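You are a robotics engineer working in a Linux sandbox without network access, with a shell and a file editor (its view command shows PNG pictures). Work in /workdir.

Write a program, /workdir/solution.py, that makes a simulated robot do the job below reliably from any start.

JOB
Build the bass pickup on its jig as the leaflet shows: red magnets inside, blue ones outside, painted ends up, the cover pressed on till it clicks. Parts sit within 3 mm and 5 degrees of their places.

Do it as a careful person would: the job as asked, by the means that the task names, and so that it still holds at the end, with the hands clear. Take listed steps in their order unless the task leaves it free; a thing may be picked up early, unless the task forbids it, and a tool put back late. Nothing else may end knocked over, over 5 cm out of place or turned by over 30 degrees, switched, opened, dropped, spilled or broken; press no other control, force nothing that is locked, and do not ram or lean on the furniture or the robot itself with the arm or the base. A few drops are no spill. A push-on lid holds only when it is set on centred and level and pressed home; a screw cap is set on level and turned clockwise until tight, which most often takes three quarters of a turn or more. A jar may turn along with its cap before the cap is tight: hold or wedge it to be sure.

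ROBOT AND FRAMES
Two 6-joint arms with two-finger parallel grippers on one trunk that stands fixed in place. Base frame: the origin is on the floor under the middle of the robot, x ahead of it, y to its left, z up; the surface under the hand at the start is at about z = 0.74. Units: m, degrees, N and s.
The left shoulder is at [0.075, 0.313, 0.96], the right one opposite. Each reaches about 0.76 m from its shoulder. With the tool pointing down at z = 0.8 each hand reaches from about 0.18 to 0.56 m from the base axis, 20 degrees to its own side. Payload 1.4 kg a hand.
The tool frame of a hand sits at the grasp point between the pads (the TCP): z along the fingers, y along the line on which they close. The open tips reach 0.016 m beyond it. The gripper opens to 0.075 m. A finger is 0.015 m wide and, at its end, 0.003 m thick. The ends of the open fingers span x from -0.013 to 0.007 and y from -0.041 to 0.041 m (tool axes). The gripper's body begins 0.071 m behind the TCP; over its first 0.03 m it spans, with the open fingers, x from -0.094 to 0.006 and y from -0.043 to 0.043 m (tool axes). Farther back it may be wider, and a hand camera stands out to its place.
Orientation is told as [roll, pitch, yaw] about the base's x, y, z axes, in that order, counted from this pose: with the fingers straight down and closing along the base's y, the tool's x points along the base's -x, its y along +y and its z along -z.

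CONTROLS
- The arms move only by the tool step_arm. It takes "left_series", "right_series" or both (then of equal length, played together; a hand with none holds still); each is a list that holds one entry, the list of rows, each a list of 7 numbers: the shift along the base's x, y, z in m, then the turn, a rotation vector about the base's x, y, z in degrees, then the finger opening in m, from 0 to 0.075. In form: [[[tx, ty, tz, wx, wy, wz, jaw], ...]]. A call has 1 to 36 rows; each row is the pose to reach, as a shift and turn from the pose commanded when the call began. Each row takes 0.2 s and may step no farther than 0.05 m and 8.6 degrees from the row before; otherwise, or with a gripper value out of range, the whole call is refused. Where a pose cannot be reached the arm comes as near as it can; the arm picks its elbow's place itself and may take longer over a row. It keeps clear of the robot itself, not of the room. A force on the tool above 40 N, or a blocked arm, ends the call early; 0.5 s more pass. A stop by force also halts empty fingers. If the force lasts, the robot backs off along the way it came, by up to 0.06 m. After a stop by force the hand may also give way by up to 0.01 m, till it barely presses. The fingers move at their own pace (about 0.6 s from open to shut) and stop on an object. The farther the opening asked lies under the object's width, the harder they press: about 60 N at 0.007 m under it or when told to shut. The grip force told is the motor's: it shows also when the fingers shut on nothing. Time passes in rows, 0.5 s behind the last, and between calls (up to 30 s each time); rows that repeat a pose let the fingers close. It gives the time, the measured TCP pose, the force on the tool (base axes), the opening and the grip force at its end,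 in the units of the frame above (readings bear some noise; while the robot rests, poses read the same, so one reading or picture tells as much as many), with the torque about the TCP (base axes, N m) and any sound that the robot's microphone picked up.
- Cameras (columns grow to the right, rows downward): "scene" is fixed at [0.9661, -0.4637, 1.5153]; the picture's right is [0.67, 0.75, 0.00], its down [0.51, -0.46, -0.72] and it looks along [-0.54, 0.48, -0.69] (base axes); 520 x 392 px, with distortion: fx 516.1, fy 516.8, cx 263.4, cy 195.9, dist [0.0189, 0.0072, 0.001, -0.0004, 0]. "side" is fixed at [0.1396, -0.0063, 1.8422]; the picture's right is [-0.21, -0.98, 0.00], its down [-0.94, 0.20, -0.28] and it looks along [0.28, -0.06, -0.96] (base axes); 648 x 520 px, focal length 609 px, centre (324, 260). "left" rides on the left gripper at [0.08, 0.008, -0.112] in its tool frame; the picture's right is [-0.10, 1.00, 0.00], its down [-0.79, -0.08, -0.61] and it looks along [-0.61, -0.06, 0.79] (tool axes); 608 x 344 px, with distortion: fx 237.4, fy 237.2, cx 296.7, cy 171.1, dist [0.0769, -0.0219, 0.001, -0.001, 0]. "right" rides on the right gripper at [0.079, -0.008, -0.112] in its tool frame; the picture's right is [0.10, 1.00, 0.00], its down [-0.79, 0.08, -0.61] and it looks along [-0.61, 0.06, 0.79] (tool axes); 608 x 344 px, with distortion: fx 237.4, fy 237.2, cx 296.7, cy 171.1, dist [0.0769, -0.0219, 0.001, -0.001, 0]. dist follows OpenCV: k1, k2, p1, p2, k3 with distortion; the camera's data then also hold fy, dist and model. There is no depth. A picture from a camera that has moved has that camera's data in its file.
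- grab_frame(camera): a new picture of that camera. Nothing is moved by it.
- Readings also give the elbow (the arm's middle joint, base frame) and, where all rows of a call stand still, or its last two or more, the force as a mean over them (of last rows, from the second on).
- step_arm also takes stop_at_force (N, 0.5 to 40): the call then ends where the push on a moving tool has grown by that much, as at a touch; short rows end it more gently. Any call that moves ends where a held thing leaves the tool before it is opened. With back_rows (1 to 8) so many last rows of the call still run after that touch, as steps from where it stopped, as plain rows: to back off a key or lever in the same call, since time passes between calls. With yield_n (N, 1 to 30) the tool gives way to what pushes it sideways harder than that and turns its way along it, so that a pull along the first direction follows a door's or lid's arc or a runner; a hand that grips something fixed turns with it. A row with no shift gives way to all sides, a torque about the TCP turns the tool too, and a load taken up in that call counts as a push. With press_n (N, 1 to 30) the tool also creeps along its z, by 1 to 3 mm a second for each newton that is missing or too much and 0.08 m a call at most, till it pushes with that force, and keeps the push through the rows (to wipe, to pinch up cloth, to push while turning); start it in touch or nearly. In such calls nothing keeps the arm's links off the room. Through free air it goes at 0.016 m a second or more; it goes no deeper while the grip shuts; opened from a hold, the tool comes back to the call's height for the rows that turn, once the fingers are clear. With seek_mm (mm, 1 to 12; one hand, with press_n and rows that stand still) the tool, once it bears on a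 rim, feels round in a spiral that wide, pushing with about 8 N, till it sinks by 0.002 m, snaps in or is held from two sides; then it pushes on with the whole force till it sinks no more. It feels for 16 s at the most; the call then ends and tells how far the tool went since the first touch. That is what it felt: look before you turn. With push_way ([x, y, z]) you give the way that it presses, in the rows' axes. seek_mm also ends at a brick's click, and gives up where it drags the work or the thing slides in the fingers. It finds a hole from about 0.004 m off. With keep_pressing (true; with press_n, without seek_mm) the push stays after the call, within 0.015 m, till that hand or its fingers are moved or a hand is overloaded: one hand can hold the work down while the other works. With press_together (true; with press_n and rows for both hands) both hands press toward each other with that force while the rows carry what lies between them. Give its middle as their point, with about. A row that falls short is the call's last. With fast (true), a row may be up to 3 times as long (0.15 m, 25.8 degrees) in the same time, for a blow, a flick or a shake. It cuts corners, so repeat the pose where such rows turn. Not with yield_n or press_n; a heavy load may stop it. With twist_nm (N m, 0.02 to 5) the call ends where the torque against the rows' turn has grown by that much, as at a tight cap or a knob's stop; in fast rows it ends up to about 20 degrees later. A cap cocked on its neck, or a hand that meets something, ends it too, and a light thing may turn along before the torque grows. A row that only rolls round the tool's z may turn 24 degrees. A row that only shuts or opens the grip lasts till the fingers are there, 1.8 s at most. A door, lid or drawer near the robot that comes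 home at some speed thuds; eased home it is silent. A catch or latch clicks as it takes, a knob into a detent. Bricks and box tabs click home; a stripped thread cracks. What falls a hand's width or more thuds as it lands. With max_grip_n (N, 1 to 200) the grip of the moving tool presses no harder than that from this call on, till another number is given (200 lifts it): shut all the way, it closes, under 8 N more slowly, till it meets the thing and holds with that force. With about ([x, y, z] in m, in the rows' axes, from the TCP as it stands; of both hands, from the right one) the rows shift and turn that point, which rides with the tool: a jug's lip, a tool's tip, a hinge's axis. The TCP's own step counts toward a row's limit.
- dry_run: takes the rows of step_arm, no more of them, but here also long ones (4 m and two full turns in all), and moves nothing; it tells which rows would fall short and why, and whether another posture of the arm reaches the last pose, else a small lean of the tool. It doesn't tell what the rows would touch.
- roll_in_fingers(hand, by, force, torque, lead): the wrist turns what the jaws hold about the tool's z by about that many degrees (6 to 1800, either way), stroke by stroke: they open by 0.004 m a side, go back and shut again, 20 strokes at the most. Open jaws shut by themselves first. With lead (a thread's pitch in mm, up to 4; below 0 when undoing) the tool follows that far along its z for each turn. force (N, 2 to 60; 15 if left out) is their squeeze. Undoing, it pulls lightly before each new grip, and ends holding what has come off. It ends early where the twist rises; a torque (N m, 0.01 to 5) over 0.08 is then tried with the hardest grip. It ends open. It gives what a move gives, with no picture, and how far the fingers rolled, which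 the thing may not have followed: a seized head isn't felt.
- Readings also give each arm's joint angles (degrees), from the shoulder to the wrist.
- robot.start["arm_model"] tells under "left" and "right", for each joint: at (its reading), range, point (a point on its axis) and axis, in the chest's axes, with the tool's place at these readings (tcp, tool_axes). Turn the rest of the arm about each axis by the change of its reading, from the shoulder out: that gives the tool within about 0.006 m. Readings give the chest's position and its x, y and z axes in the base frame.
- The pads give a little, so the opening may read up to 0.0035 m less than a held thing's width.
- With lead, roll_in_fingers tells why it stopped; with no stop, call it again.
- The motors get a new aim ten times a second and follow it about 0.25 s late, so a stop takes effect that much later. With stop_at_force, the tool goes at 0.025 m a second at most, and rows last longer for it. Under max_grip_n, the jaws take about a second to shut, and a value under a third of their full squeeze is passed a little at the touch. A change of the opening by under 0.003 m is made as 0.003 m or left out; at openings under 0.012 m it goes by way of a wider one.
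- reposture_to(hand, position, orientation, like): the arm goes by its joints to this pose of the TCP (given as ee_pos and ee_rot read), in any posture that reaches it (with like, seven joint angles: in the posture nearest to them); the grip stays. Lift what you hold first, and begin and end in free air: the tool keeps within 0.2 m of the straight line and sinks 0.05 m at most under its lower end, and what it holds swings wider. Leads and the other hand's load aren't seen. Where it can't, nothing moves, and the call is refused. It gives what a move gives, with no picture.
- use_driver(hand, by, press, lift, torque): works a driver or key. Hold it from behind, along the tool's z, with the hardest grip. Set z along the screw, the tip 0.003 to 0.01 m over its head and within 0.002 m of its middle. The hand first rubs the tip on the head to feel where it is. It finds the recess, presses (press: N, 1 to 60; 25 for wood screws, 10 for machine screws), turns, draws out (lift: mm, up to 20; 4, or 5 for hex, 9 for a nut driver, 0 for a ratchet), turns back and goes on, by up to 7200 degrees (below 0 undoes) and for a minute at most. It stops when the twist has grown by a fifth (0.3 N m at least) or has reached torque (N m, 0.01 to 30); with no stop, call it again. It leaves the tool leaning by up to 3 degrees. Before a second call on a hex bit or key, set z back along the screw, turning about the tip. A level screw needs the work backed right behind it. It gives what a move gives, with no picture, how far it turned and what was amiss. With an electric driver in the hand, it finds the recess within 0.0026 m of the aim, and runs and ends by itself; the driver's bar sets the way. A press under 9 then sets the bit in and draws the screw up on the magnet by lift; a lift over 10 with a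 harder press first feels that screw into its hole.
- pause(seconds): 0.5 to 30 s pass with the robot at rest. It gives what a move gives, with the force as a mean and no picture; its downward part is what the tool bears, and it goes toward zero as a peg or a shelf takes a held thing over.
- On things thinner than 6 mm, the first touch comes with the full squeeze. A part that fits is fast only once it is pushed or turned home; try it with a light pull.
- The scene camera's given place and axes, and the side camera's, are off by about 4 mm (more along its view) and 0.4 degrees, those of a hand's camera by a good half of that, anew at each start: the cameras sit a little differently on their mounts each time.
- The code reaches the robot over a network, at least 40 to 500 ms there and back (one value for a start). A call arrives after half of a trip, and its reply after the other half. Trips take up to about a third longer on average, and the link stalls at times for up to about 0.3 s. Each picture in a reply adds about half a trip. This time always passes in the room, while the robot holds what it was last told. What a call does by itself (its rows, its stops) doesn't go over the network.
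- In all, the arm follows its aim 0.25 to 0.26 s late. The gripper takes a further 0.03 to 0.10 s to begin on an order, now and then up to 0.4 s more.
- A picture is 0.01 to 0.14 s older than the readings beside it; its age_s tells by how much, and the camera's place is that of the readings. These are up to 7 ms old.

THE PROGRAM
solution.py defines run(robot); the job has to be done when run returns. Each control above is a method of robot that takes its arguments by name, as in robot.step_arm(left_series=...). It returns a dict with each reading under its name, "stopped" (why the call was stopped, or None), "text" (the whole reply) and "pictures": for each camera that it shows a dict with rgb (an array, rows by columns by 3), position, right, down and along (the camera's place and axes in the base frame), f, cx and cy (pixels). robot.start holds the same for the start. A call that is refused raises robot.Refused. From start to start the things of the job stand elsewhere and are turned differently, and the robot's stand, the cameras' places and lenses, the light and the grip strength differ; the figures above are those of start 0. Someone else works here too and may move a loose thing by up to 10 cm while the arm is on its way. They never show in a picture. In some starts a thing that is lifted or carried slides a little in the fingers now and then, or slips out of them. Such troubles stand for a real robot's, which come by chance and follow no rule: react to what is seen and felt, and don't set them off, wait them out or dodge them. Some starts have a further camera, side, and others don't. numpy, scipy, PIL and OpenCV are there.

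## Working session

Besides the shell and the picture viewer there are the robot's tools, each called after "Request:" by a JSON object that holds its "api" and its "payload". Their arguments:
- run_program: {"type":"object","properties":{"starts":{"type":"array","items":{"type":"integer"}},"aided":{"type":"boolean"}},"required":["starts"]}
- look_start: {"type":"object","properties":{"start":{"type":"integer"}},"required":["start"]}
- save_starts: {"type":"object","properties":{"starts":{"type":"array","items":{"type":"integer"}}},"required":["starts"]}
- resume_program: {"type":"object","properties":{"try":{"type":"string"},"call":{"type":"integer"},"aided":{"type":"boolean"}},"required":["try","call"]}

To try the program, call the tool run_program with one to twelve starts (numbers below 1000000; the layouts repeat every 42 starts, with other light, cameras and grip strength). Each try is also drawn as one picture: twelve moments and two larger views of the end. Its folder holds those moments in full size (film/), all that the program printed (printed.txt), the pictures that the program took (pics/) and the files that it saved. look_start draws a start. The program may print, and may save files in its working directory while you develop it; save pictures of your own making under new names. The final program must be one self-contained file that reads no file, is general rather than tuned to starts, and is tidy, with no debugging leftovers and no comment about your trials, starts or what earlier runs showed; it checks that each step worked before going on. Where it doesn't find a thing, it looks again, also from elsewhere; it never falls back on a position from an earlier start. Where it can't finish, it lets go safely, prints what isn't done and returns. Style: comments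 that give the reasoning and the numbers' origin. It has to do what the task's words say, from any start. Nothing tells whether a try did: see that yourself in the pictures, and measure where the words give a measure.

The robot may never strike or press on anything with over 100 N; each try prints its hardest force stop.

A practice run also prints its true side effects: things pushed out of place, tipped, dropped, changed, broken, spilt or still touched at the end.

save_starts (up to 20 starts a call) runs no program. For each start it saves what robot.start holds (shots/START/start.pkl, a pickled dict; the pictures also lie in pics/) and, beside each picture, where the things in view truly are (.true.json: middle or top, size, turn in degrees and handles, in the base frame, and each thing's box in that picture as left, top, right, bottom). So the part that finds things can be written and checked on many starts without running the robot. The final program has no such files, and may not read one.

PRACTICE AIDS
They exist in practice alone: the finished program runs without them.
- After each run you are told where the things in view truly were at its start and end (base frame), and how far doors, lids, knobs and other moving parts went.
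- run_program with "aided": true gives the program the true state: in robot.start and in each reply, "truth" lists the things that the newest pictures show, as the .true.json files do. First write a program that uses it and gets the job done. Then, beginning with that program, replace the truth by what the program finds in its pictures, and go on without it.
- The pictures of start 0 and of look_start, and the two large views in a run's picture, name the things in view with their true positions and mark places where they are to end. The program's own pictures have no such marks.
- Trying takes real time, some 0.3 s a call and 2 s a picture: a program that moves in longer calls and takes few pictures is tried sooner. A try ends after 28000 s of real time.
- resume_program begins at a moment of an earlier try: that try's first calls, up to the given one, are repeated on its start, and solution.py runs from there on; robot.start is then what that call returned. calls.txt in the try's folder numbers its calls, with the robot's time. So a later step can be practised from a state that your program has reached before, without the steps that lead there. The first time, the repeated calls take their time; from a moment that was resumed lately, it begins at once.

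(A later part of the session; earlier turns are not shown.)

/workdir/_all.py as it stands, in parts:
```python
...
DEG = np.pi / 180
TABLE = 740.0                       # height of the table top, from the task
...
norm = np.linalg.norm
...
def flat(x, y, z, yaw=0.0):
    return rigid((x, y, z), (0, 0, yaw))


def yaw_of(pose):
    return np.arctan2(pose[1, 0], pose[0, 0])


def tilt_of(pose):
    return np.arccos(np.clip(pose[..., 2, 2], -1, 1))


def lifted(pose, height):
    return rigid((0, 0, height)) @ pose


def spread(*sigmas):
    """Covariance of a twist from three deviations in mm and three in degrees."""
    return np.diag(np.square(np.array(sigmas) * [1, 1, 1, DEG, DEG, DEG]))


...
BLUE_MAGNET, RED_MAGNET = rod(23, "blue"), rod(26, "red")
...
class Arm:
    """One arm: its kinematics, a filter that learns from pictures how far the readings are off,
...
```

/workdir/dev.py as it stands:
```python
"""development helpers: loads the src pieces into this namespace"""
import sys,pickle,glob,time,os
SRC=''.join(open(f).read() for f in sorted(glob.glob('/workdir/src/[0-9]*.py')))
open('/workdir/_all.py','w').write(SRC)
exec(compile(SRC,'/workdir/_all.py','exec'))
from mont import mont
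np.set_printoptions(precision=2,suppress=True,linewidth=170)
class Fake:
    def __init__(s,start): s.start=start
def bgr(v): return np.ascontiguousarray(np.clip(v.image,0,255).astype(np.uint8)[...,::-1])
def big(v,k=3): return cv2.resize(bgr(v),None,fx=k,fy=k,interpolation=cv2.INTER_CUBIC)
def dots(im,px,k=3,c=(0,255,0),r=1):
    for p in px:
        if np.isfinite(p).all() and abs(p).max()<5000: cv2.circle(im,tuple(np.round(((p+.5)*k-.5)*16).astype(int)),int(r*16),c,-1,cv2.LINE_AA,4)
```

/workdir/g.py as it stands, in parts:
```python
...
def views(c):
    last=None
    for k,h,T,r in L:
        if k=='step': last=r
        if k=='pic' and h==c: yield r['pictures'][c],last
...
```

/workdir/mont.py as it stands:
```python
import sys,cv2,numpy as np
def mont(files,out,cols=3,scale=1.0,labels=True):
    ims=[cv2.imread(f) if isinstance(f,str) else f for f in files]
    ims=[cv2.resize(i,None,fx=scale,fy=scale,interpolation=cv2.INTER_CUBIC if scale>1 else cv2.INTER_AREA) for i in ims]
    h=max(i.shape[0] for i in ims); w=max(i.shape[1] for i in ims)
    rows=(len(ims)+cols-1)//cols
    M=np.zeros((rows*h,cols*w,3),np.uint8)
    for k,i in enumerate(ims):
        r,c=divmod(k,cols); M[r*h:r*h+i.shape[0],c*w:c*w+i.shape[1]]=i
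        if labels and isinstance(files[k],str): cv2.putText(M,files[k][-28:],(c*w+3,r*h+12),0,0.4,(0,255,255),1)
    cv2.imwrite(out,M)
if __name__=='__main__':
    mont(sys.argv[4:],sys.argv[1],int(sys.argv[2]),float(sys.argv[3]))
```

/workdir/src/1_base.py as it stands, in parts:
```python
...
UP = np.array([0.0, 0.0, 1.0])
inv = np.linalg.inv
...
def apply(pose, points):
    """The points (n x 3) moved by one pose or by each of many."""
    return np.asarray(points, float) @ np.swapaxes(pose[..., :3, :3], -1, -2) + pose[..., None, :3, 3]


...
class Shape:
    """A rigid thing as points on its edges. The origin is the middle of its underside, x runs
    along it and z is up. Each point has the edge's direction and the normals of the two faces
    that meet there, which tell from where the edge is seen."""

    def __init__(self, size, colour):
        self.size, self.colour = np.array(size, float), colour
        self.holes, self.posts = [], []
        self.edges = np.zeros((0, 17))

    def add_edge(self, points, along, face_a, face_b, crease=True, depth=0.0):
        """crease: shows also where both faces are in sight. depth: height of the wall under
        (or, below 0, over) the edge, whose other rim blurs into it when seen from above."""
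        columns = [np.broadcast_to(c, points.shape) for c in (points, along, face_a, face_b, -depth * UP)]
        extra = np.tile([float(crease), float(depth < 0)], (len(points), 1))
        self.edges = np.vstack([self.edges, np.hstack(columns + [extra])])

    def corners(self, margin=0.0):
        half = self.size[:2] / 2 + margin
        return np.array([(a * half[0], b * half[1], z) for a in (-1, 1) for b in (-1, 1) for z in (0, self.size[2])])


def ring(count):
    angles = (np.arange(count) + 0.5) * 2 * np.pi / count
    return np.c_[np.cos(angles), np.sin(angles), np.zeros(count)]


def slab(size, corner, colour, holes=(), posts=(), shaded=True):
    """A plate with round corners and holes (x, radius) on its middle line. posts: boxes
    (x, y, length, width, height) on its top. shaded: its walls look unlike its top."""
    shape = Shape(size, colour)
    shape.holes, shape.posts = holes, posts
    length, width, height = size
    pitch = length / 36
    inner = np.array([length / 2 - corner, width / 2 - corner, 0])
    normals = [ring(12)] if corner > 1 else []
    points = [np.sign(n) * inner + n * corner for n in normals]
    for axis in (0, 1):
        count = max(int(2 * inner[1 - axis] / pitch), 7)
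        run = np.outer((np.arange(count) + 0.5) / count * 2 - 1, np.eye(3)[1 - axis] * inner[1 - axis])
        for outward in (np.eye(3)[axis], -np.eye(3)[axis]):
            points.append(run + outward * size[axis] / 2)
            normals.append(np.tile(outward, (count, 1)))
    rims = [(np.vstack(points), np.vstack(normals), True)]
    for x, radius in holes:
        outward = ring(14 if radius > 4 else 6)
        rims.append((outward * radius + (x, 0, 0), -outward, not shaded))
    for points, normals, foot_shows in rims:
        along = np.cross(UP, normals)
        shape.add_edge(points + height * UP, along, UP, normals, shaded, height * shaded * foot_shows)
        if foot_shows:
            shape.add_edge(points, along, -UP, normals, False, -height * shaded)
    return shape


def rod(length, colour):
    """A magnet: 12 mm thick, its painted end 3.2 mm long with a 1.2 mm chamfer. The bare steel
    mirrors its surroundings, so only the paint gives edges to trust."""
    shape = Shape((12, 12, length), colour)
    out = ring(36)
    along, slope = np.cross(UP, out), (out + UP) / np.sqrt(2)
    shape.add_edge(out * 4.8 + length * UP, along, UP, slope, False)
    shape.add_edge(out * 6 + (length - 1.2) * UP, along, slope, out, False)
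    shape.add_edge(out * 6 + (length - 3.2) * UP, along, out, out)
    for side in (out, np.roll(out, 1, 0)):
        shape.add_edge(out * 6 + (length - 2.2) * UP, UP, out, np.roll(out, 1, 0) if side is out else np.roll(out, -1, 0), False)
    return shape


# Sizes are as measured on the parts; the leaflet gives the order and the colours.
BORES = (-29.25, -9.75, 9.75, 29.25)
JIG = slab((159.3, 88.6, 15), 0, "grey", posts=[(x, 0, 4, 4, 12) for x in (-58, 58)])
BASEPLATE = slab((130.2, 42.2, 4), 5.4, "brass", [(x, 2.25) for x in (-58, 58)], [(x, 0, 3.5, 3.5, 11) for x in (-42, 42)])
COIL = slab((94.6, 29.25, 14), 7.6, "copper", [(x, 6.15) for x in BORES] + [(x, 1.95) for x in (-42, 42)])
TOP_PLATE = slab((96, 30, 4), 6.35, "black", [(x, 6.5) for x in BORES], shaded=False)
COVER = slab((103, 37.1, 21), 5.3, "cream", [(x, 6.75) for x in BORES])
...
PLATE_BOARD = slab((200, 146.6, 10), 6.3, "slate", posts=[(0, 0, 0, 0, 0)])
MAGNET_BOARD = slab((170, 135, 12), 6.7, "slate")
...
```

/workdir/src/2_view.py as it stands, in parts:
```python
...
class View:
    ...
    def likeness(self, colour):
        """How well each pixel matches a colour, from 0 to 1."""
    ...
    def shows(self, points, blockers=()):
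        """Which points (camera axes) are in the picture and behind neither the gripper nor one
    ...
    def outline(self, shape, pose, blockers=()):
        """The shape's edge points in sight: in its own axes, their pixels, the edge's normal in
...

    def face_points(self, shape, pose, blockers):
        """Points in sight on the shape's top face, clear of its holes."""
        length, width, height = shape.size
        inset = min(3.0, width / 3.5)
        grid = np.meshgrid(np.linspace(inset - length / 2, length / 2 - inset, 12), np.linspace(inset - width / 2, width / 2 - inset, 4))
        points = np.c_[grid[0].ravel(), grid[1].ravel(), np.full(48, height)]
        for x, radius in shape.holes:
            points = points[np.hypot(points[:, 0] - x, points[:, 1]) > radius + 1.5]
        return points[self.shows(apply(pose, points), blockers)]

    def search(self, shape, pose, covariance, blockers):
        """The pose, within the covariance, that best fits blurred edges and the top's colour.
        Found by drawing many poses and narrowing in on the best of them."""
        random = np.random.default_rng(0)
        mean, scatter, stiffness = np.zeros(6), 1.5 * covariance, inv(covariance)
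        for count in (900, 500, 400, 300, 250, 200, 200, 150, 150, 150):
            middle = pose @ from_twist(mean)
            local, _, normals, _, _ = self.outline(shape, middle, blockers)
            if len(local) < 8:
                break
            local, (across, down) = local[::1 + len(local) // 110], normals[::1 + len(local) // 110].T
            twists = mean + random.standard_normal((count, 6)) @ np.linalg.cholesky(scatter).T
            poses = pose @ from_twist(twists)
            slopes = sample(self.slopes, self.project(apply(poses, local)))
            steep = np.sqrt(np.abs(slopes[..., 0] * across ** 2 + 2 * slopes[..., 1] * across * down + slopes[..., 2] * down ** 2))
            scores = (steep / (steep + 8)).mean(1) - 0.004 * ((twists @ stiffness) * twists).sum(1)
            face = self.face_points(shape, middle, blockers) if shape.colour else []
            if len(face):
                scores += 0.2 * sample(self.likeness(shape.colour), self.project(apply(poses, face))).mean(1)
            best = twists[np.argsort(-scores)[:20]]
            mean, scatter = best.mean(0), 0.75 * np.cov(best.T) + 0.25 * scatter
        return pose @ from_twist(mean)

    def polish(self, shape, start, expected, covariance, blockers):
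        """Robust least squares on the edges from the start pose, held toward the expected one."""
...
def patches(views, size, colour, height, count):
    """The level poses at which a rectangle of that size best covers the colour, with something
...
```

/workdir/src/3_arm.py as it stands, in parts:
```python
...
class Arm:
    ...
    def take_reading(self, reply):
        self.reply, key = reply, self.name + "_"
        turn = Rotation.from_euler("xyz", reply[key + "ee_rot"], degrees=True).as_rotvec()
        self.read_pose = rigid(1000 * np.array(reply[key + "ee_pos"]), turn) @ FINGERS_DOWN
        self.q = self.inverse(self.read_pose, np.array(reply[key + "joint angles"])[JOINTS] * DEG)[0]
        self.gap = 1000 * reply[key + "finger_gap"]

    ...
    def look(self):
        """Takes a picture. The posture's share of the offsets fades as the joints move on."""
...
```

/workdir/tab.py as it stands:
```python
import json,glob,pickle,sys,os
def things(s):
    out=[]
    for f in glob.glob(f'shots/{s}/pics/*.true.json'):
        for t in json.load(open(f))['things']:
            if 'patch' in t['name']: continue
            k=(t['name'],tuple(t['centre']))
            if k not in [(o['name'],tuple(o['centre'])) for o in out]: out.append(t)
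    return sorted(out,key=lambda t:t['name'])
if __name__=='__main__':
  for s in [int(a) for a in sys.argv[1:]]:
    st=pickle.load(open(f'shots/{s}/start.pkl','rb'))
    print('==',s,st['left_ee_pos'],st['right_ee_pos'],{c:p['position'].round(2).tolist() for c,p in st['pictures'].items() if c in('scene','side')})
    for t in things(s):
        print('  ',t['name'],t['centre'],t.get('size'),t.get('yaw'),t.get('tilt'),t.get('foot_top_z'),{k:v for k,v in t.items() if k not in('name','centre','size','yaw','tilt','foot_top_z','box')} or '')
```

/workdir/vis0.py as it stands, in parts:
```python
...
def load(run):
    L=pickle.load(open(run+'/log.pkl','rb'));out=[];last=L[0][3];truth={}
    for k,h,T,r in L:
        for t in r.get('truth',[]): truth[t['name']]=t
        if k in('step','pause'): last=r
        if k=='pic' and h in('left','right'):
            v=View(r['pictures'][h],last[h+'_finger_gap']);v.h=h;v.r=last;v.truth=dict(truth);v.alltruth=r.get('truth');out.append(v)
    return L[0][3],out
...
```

```bash
cd /workdir; python3 - <<'E'
s=open('src/1_base.py').read()
s=s.replace('''    that meet there, which tell from where the edge is seen."""''','''    that meet there, which tell from where the edge is seen. skin: points (and their normals)
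    that have the thing's colour."""''')
s=s.replace('''        self.edges = np.zeros((0, 17))
''','''        self.edges, self.skin = np.zeros((0, 17)), np.zeros((0, 6))
''')
s=s.replace('''            shape.add_edge(points, along, -UP, normals, False, -height * shaded)
    return shape
''','''            shape.add_edge(points, along, -UP, normals, False, -height * shaded)
    shape.skin = np.array([(x, y, height, *UP) for x in np.linspace(3 - length / 2, length / 2 - 3, 12)
                           for y in np.linspace(3 - width / 2, width / 2 - 3, 4)
                           if all(np.hypot(x - middle, y) > radius + 1.5 for middle, radius in holes)])
    return shape
''')
a=s.index("def rod(");b=s.index("# Sizes are as measured")
s=s[:a]+'''def rod(length, colour, lying=False):
    """A magnet: 12 mm thick, its painted end 3.2 mm long with a 1.2 mm chamfer. Upright, the bare
    steel mirrors the table and gives no edges to trust; lying, it mirrors the ceiling and does."""
    shape = Shape((12, 12, length), colour)
    out = ring(24)
    along, slope = np.cross(UP, out), (out + UP) / np.sqrt(2)
    shape.add_edge(out * 4.8 + length * UP, along, UP, slope, False)
    shape.add_edge(out * 6 + (length - 1.2) * UP, along, slope, out, False)
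    shape.add_edge(out * 6 + (length - 3.2) * UP, along, out, out)
    for height in [length - 2.2] + lying * list(np.linspace(2, length - 5, 6)):
        shape.add_edge(out * 6 + height * UP, UP, out + 0.13 * along, out - 0.13 * along, False)
    shape.skin = np.vstack([np.c_[out * 3 + length * UP, out * 0 + UP], np.c_[out * 6 + (length - 1.8) * UP, out]])
    return shape


'''+s[b:]
open('src/1_base.py','w').write(s)
s=open('src/2_view.py').read()
a=s.index("    def face_points(");b=s.index("    def search(")
s=s[:a]+'''    def skin(self, shape, pose, blockers):
        """The points of the shape's skin that are in sight."""
        points, normals = np.split(shape.skin, 2, 1)
        facing = ((inv(pose)[:3, 3] - points) * normals).sum(1) > 0
        return points[facing & self.shows(apply(pose, points), blockers)]

'''+s[b:]
s=s.replace("self.face_points(","self.skin(")
open('src/2_view.py','w').write(s)
E
cat > t6.py <<'E'
from dev import *
from tab import things
# colour statistics: fit every truth thing in survey views, starting from truth
SH={'pickup jig':JIG,'brass baseplate':BASEPLATE,'copper coil':COIL,'top plate':TOP_PLATE,'pickup cover':COVER,'plate board':PLATE_BOARD,'magnet board':MAGNET_BOARD}
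def pics(run):
    L=pickle.load(open(f'runs/{run}/log.pkl','rb'));r=Fake(L[0][3]);A={h:Arm(r,h) for h in('left','right')}
    for e in L[1:]:
        if e[0]=='pic':
            r.grab_frame=lambda camera:e[3]
            yield A[e[1]],A[e[1]].look()
        else:
            for a in A.values():a.take_reading(e[3])
if __name__=='__main__':
  ims=[]
  for s in range(12):
    for k,(a,v) in enumerate(pics(f'013_start{s}')):
        if k in(0,2) :
            print(s,k,v.wood)
        if k==0:
            im=np.zeros(v.image.shape)
            for c,col in dict(grey=(128,128,128),slate=(200,120,50),brass=(0,220,255),copper=(30,100,220),cream=(220,255,255),black=(70,0,70),red=(0,0,255),blue=(255,0,0)).items():
                l=v.likeness(c)[...,None];im=im*(1-l)+l*col
            if s<6: ims+=[bgr(v),im.astype(np.uint8)]
  mont(ims,'v/a.png',4,.8)
E
python3 t6.py
```

```text
0 0 [ 0.21 -0.37  5.09]
0 2 [ 0.2  -0.34  5.04]
1 0 [ 0.18 -0.37  4.92]
1 2 [ 0.21 -0.4   5.01]
2 0 [ 0.18 -0.33  5.07]
2 2 [ 0.18 -0.37  5.12]
3 0 [ 0.21 -0.36  5.01]
3 2 [ 0.17 -0.33  5.01]
4 0 [ 0.27 -0.42  4.94]
4 2 [ 0.18 -0.38  4.99]
5 0 [ 0.21 -0.38  4.99]
5 2 [ 0.22 -0.4   4.95]
6 0 [ 0.15 -0.37  4.92]
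6 2 [ 0.22 -0.43  4.92]
7 0 [ 0.22 -0.4   4.9 ]
7 2 [ 0.27 -0.4   4.94]
8 0 [ 0.22 -0.37  4.9 ]
8 2 [ 0.24 -0.37  4.78]
9 0 [ 0.19 -0.38  5.01]
9 2 [ 0.2  -0.39  4.98]
10 0 [ 0.2 -0.4  5. ]
10 2 [ 0.16 -0.33  4.99]
11 0 [ 0.17 -0.33  5.01]
11 2 [ 0.21 -0.36  4.96]
```

View /workdir/v/a.png

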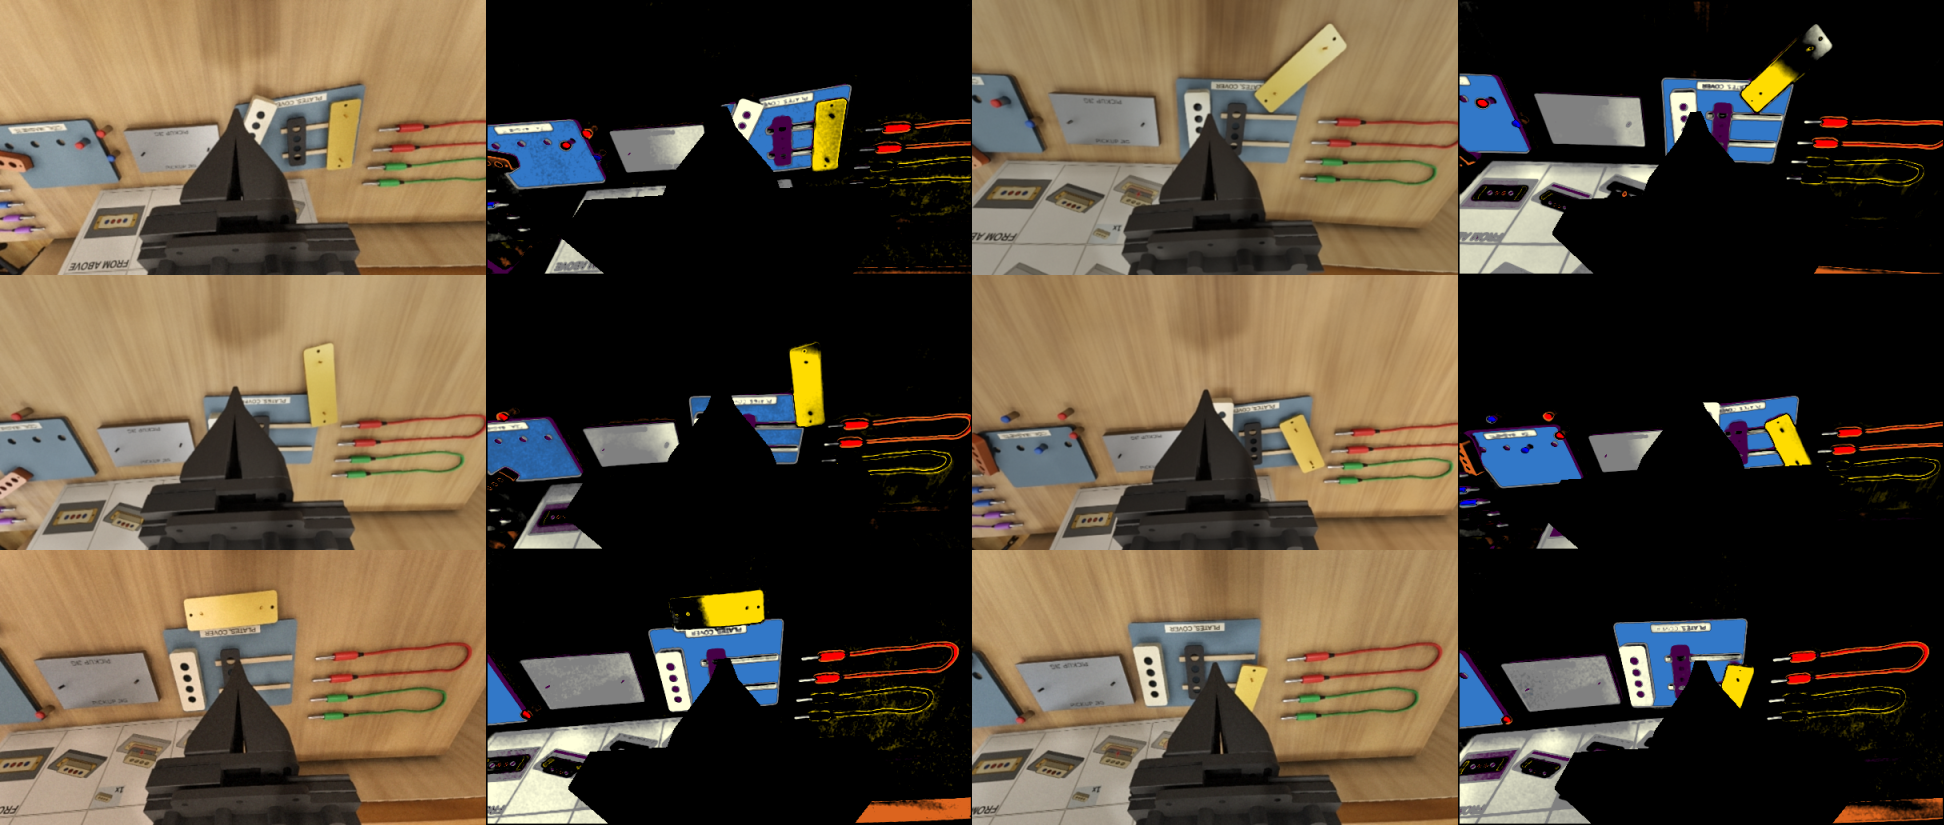

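```bash
cd /workdir; cat > src/4_world.py <<'E'


# ---------------------------------------------------------------- the things on the table

# How far a thing may be from where it is expected (x, y, z in mm, then degrees about them).
FIXED = spread(0.1, 0.1, 0.1, 0.05, 0.03, 0.05)         # the jig, which all else is measured from
SEATED = spread(0.25, 0.25, 0.2, 0.3, 0.1, 0.25)        # the play of a part on its pins
LEVEL = spread(1.5, 1.5, 0.3, 0.2, 0.2, 1.0)            # measured before, flat on its support
LEANING = spread(2.0, 2.0, 2.0, 4.0, 2.0, 2.0)          # measured before, perhaps propped on an edge
GUESSED_LEVEL = spread(7, 7, 0.3, 0.2, 0.2, 5)          # from its patch of colour alone
GUESSED_LEANING = spread(7, 7, 6, 12, 10, 7)


class Thing:
    """height: that of its underside if it is known to stand level, else None."""

    def __init__(self, name, shape, pose=None, looseness=LEANING, height=None):
        self.name, self.shape, self.looseness, self.height = name, shape, looseness, height
        self.pose = pose


def levelled(pose, height):
    return flat(pose[0, 3], pose[1, 3], height, yaw_of(pose))


class Bench:
    """What is known of the table and the things on it."""

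    def __init__(self):
        self.jig = Thing("jig", JIG, None, FIXED, TABLE)
        self.boards = [Thing("plate board", PLATE_BOARD, None, LEVEL, TABLE), Thing("magnet board", MAGNET_BOARD, None, LEVEL, TABLE)]
        self.plates = [Thing(name, shape) for name, shape in (("baseplate", BASEPLATE), ("coil", COIL), ("top plate", TOP_PLATE), ("cover", COVER))]
        self.magnets = [Thing(shape.colour + " magnet", shape) for shape in (BLUE_MAGNET, RED_MAGNET, RED_MAGNET, BLUE_MAGNET)]
        self.leaflet = None

    def known(self):
        return [thing for thing in [self.jig] + self.boards + self.plates + self.magnets if thing.pose is not None]

    def blockers(self, but=None):
        return [(thing.shape, thing.pose) for thing in self.known() if thing is not but]

    def measure(self, arm, view, thing, looseness=None):
        """Measures a thing in the arm's newest view and updates both. Returns the fit."""
        fit, pose = arm.measure(view, thing.shape, thing.pose, thing.looseness if looseness is None else looseness, self.blockers(thing))
        if pose is not None and thing is not self.jig:
            thing.pose = pose if thing.height is None else levelled(pose, thing.height)
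        return fit

    def locate(self, views, shape, guesses, looseness):
        """The pose, near one of the guesses, that the views bear out best, and how well."""
        def in_view(view, pose):
            back = inv(view.pose)
            return back @ pose, [(other, back @ place) for other, place in self.blockers()]

        best = (None, 0.0)
        for guess in guesses:
            shown = [view.outline(shape, *in_view(view, guess))[4] / norm((view.pose - guess)[:3, 3]) for view in views]
            nearest = [views[k] for k in np.argsort(shown)[::-1][:4] if shown[k] > 0]
            for view in nearest[:3]:
                expected, blockers = in_view(view, guess)
                fit = view.fit(shape, expected, looseness, blockers)
                if fit.good:
                    pose, support = view.pose @ fit.pose, 0.0
                    for other in nearest:
                        expected, blockers = in_view(other, pose)
                        check = other.polish(shape, expected, expected, spread(1.5, 1.5, 1.5, 0.7, 0.7, 0.7), blockers)
                        support += check.seen * (check.edges + 0.3 * check.colour - 0.6)
                    best = max(best, (pose, support), key=lambda found: found[1])
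        return best
E
cat > t7.py <<'E'
from dev import *
from t6 import pics,SH
from tab import things
def draw(v,ths,k=2):
    im=big(v,k)
    for sh,P in ths:
        l,p,n,w,_=v.outline(sh,inv(v.pose)@P);dots(im,p,k)
    return im
if __name__=='__main__':
 out={}
 for s in [int(a) for a in sys.argv[1:]]:
    B=Bench();V=[];t0=time.time()
    for a,v in pics(f'013_start{s}'):
        if B.jig.pose is None:
            c=[a.measure(v,JIG,lifted(g,-15),GUESSED_LEVEL,[],learn=False) for g in patches([v],JIG.size,'grey',TABLE+15,3)]
            c=[x for x in c if x[1] is not None]
            print([(round(f.edges,2),round(f.colour,2),round(f.seen,2),P[:3,3]) for f,P in c])
            if c:
                P=max(c,key=lambda x:x[0].merit)[1];B.jig.pose=levelled(P,TABLE)
                f,P=a.measure(v,JIG,B.jig.pose,GUESSED_LEVEL,[]);B.jig.pose=levelled(P,TABLE)
        if B.jig.pose is not None:
            f=B.measure(a,v,B.jig);print('jig',a.name,round(f.edges,2),round(f.colour,2),round(f.seen,2),np.degrees(a.offsets[:6]))
        V.append(v)
    for t in B.boards:
        g=[lifted(g,-t.shape.size[2]) for g in patches(V,t.shape.size,'slate',TABLE+11,2)]
        t.pose,sc=B.locate(V,t.shape,g,GUESSED_LEVEL);print(t.name,round(sc,2),None if t.pose is None else t.pose[:3,3])
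    for t in B.plates:
        g=[lifted(g,-t.shape.size[2]) for g in patches(V,t.shape.size,t.shape.colour,TABLE+11+t.shape.size[2],3)]
        t.pose,sc=B.locate(V,t.shape,g,GUESSED_LEANING)
        tr=[x for x in things(s) if SH.get(x['name']) is t.shape]
        print(t.name,round(sc,2),None if t.pose is None else (t.pose[:3,3],round(yaw_of(t.pose)/DEG),round(tilt_of(t.pose)/DEG)),[(x['centre'],x['yaw'],x['tilt']) for x in tr])
    print(s,time.time()-t0)
    mont([draw(v,B.blockers()) for v in V],f'v/s{s}.png',2,.8)
    out[s]=(V,[(t.name,t.pose) for t in B.known()])
E
python3 t7.py 0 1 2
```

```text
[(np.float64(1.0), np.float32(1.0), np.float64(0.79), array([515.16,  -6.34, 739.66])), (np.float64(0.68), np.float32(0.66), np.float64(0.93), array([513.88, -54.68, 739.79])), (np.float64(0.73), np.float32(0.86), np.float64(0.47), array([ 653.9 , -107.61,  724.88]))]
jig left 1.0 1.0 0.79 [-0.19 -0.02 -0.01  0.77 -0.66  0.12]
jig left 0.93 1.0 0.86 [ 0.09 -0.47  0.47  0.54 -0.27  1.16]
jig right 0.97 1.0 0.84 [-0.79  0.12  0.63  1.23 -0.05 -0.79]
jig right 0.94 0.97 0.96 [-0.16 -0.85  1.83  1.42  0.71  1.37]
plate board 0.57 [506.49 206.9  740.99]
magnet board 1.09 [ 512.36 -222.11  739.04]
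baseplate 0.48 (array([511.68, 282.92, 753.09]), 4, 1) [([0.513, 0.285, 0.764], 5.0, 0)]
coil 0.8 (array([ 501.54, -309.24,  750.23]), 76, 6) [([0.511, -0.306, 0.759], -106.0, 2)]
top plate 1.61 (array([512.77, 208.09, 759.07]), 4, 3) [([0.519, 0.213, 0.759], 5.0, 0)]
cover 1.73 (array([477.45, 135.34, 751.91]), -24, 1) [([0.484, 0.14, 0.76], -23.0, 0)]
0 5.315144062042236
[(np.float64(1.0), np.float32(1.0), np.float64(1.0), array([453.61, -59.41, 731.19])), (np.float64(0.55), np.float32(0.83), np.float64(0.76), array([575.8 , -72.39, 739.96]))]
jig left 1.0 1.0 1.0 [-0.03 -0.91 -0.21  1.63 -0.06  0.47]
jig left 0.49 0.42 0.57 [-0.03 -0.91 -0.21  1.63 -0.06  0.47]
jig right 0.88 0.93 0.88 [-0.42 -0.82  0.44 -1.66 -2.67  2.14]
jig right 0.81 0.86 1.0 [-1.46 -2.14  2.93 -5.45 -0.27 -0.15]
plate board 0.44 [473.18 156.84 741.02]
magnet board 0.83 [ 428.11 -271.88  739.06]
baseplate 0.49 (array([392.17, 249.77, 760.87]), -49, 7) [([0.381, 0.245, 0.756], 137.0, 8)]
coil 0.6 (array([ 474.34, -322.88,  748.04]), 19, 6) [([0.52, -0.31, 0.759], 25.0, 0)]
top plate 0.94 (array([482.47, 153.45, 757.43]), -7, 5) [([0.477, 0.162, 0.759], 0.0, 0)]
cover 0.9 (array([460.41,  93.71, 753.68]), -2, 6) [([0.462, 0.102, 0.76], -176.0, 0)]
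1 5.280465364456177
[(np.float64(0.74), np.float32(1.0), np.float64(0.85), array([593.59, -79.82, 729.43])), (np.float64(0.65), np.float32(0.58), np.float64(0.61), array([ 774.24, -344.8 ,  735.17])), (np.float64(0.64), np.float32(0.46), np.float64(0.66), array([530.02, 126.41, 769.62]))]
jig left 0.76 1.0 0.86 [-0.35 -1.57 -0.35  4.24 -1.62  1.07]
jig left 0.7 0.98 0.85 [-0.2  -1.85 -0.5   6.6  -0.45  2.58]
jig right 1.0 1.0 0.41 [-1.72  0.28 -0.47  0.3   1.15 -2.66]
jig right 0.91 0.89 1.0 [-0.17  0.86 -0.54 -0.32  0.22  1.7 ]
plate board 0.22 [564.32 120.16 741.  ]
magnet board 0.18 [ 598.68 -296.68  739.  ]
baseplate 1.0 (array([474.87, 240.39, 758.76]), 12, 14) [([0.482, 0.254, 0.756], -171.0, 7)]
coil 0.27 (array([668.21, 152.36, 704.64]), 49, 46) [([0.632, -0.342, 0.759], 119.0, 0)]
top plate 0.66 (array([583.32, 132.4 , 750.3 ]), -1, 8) [([0.569, 0.154, 0.759], -3.0, 0)]
cover 1.22 (array([580.17,  55.61, 743.53]), -2, 2) [([0.565, 0.084, 0.76], -3.0, 0)]
2 5.138082265853882
```

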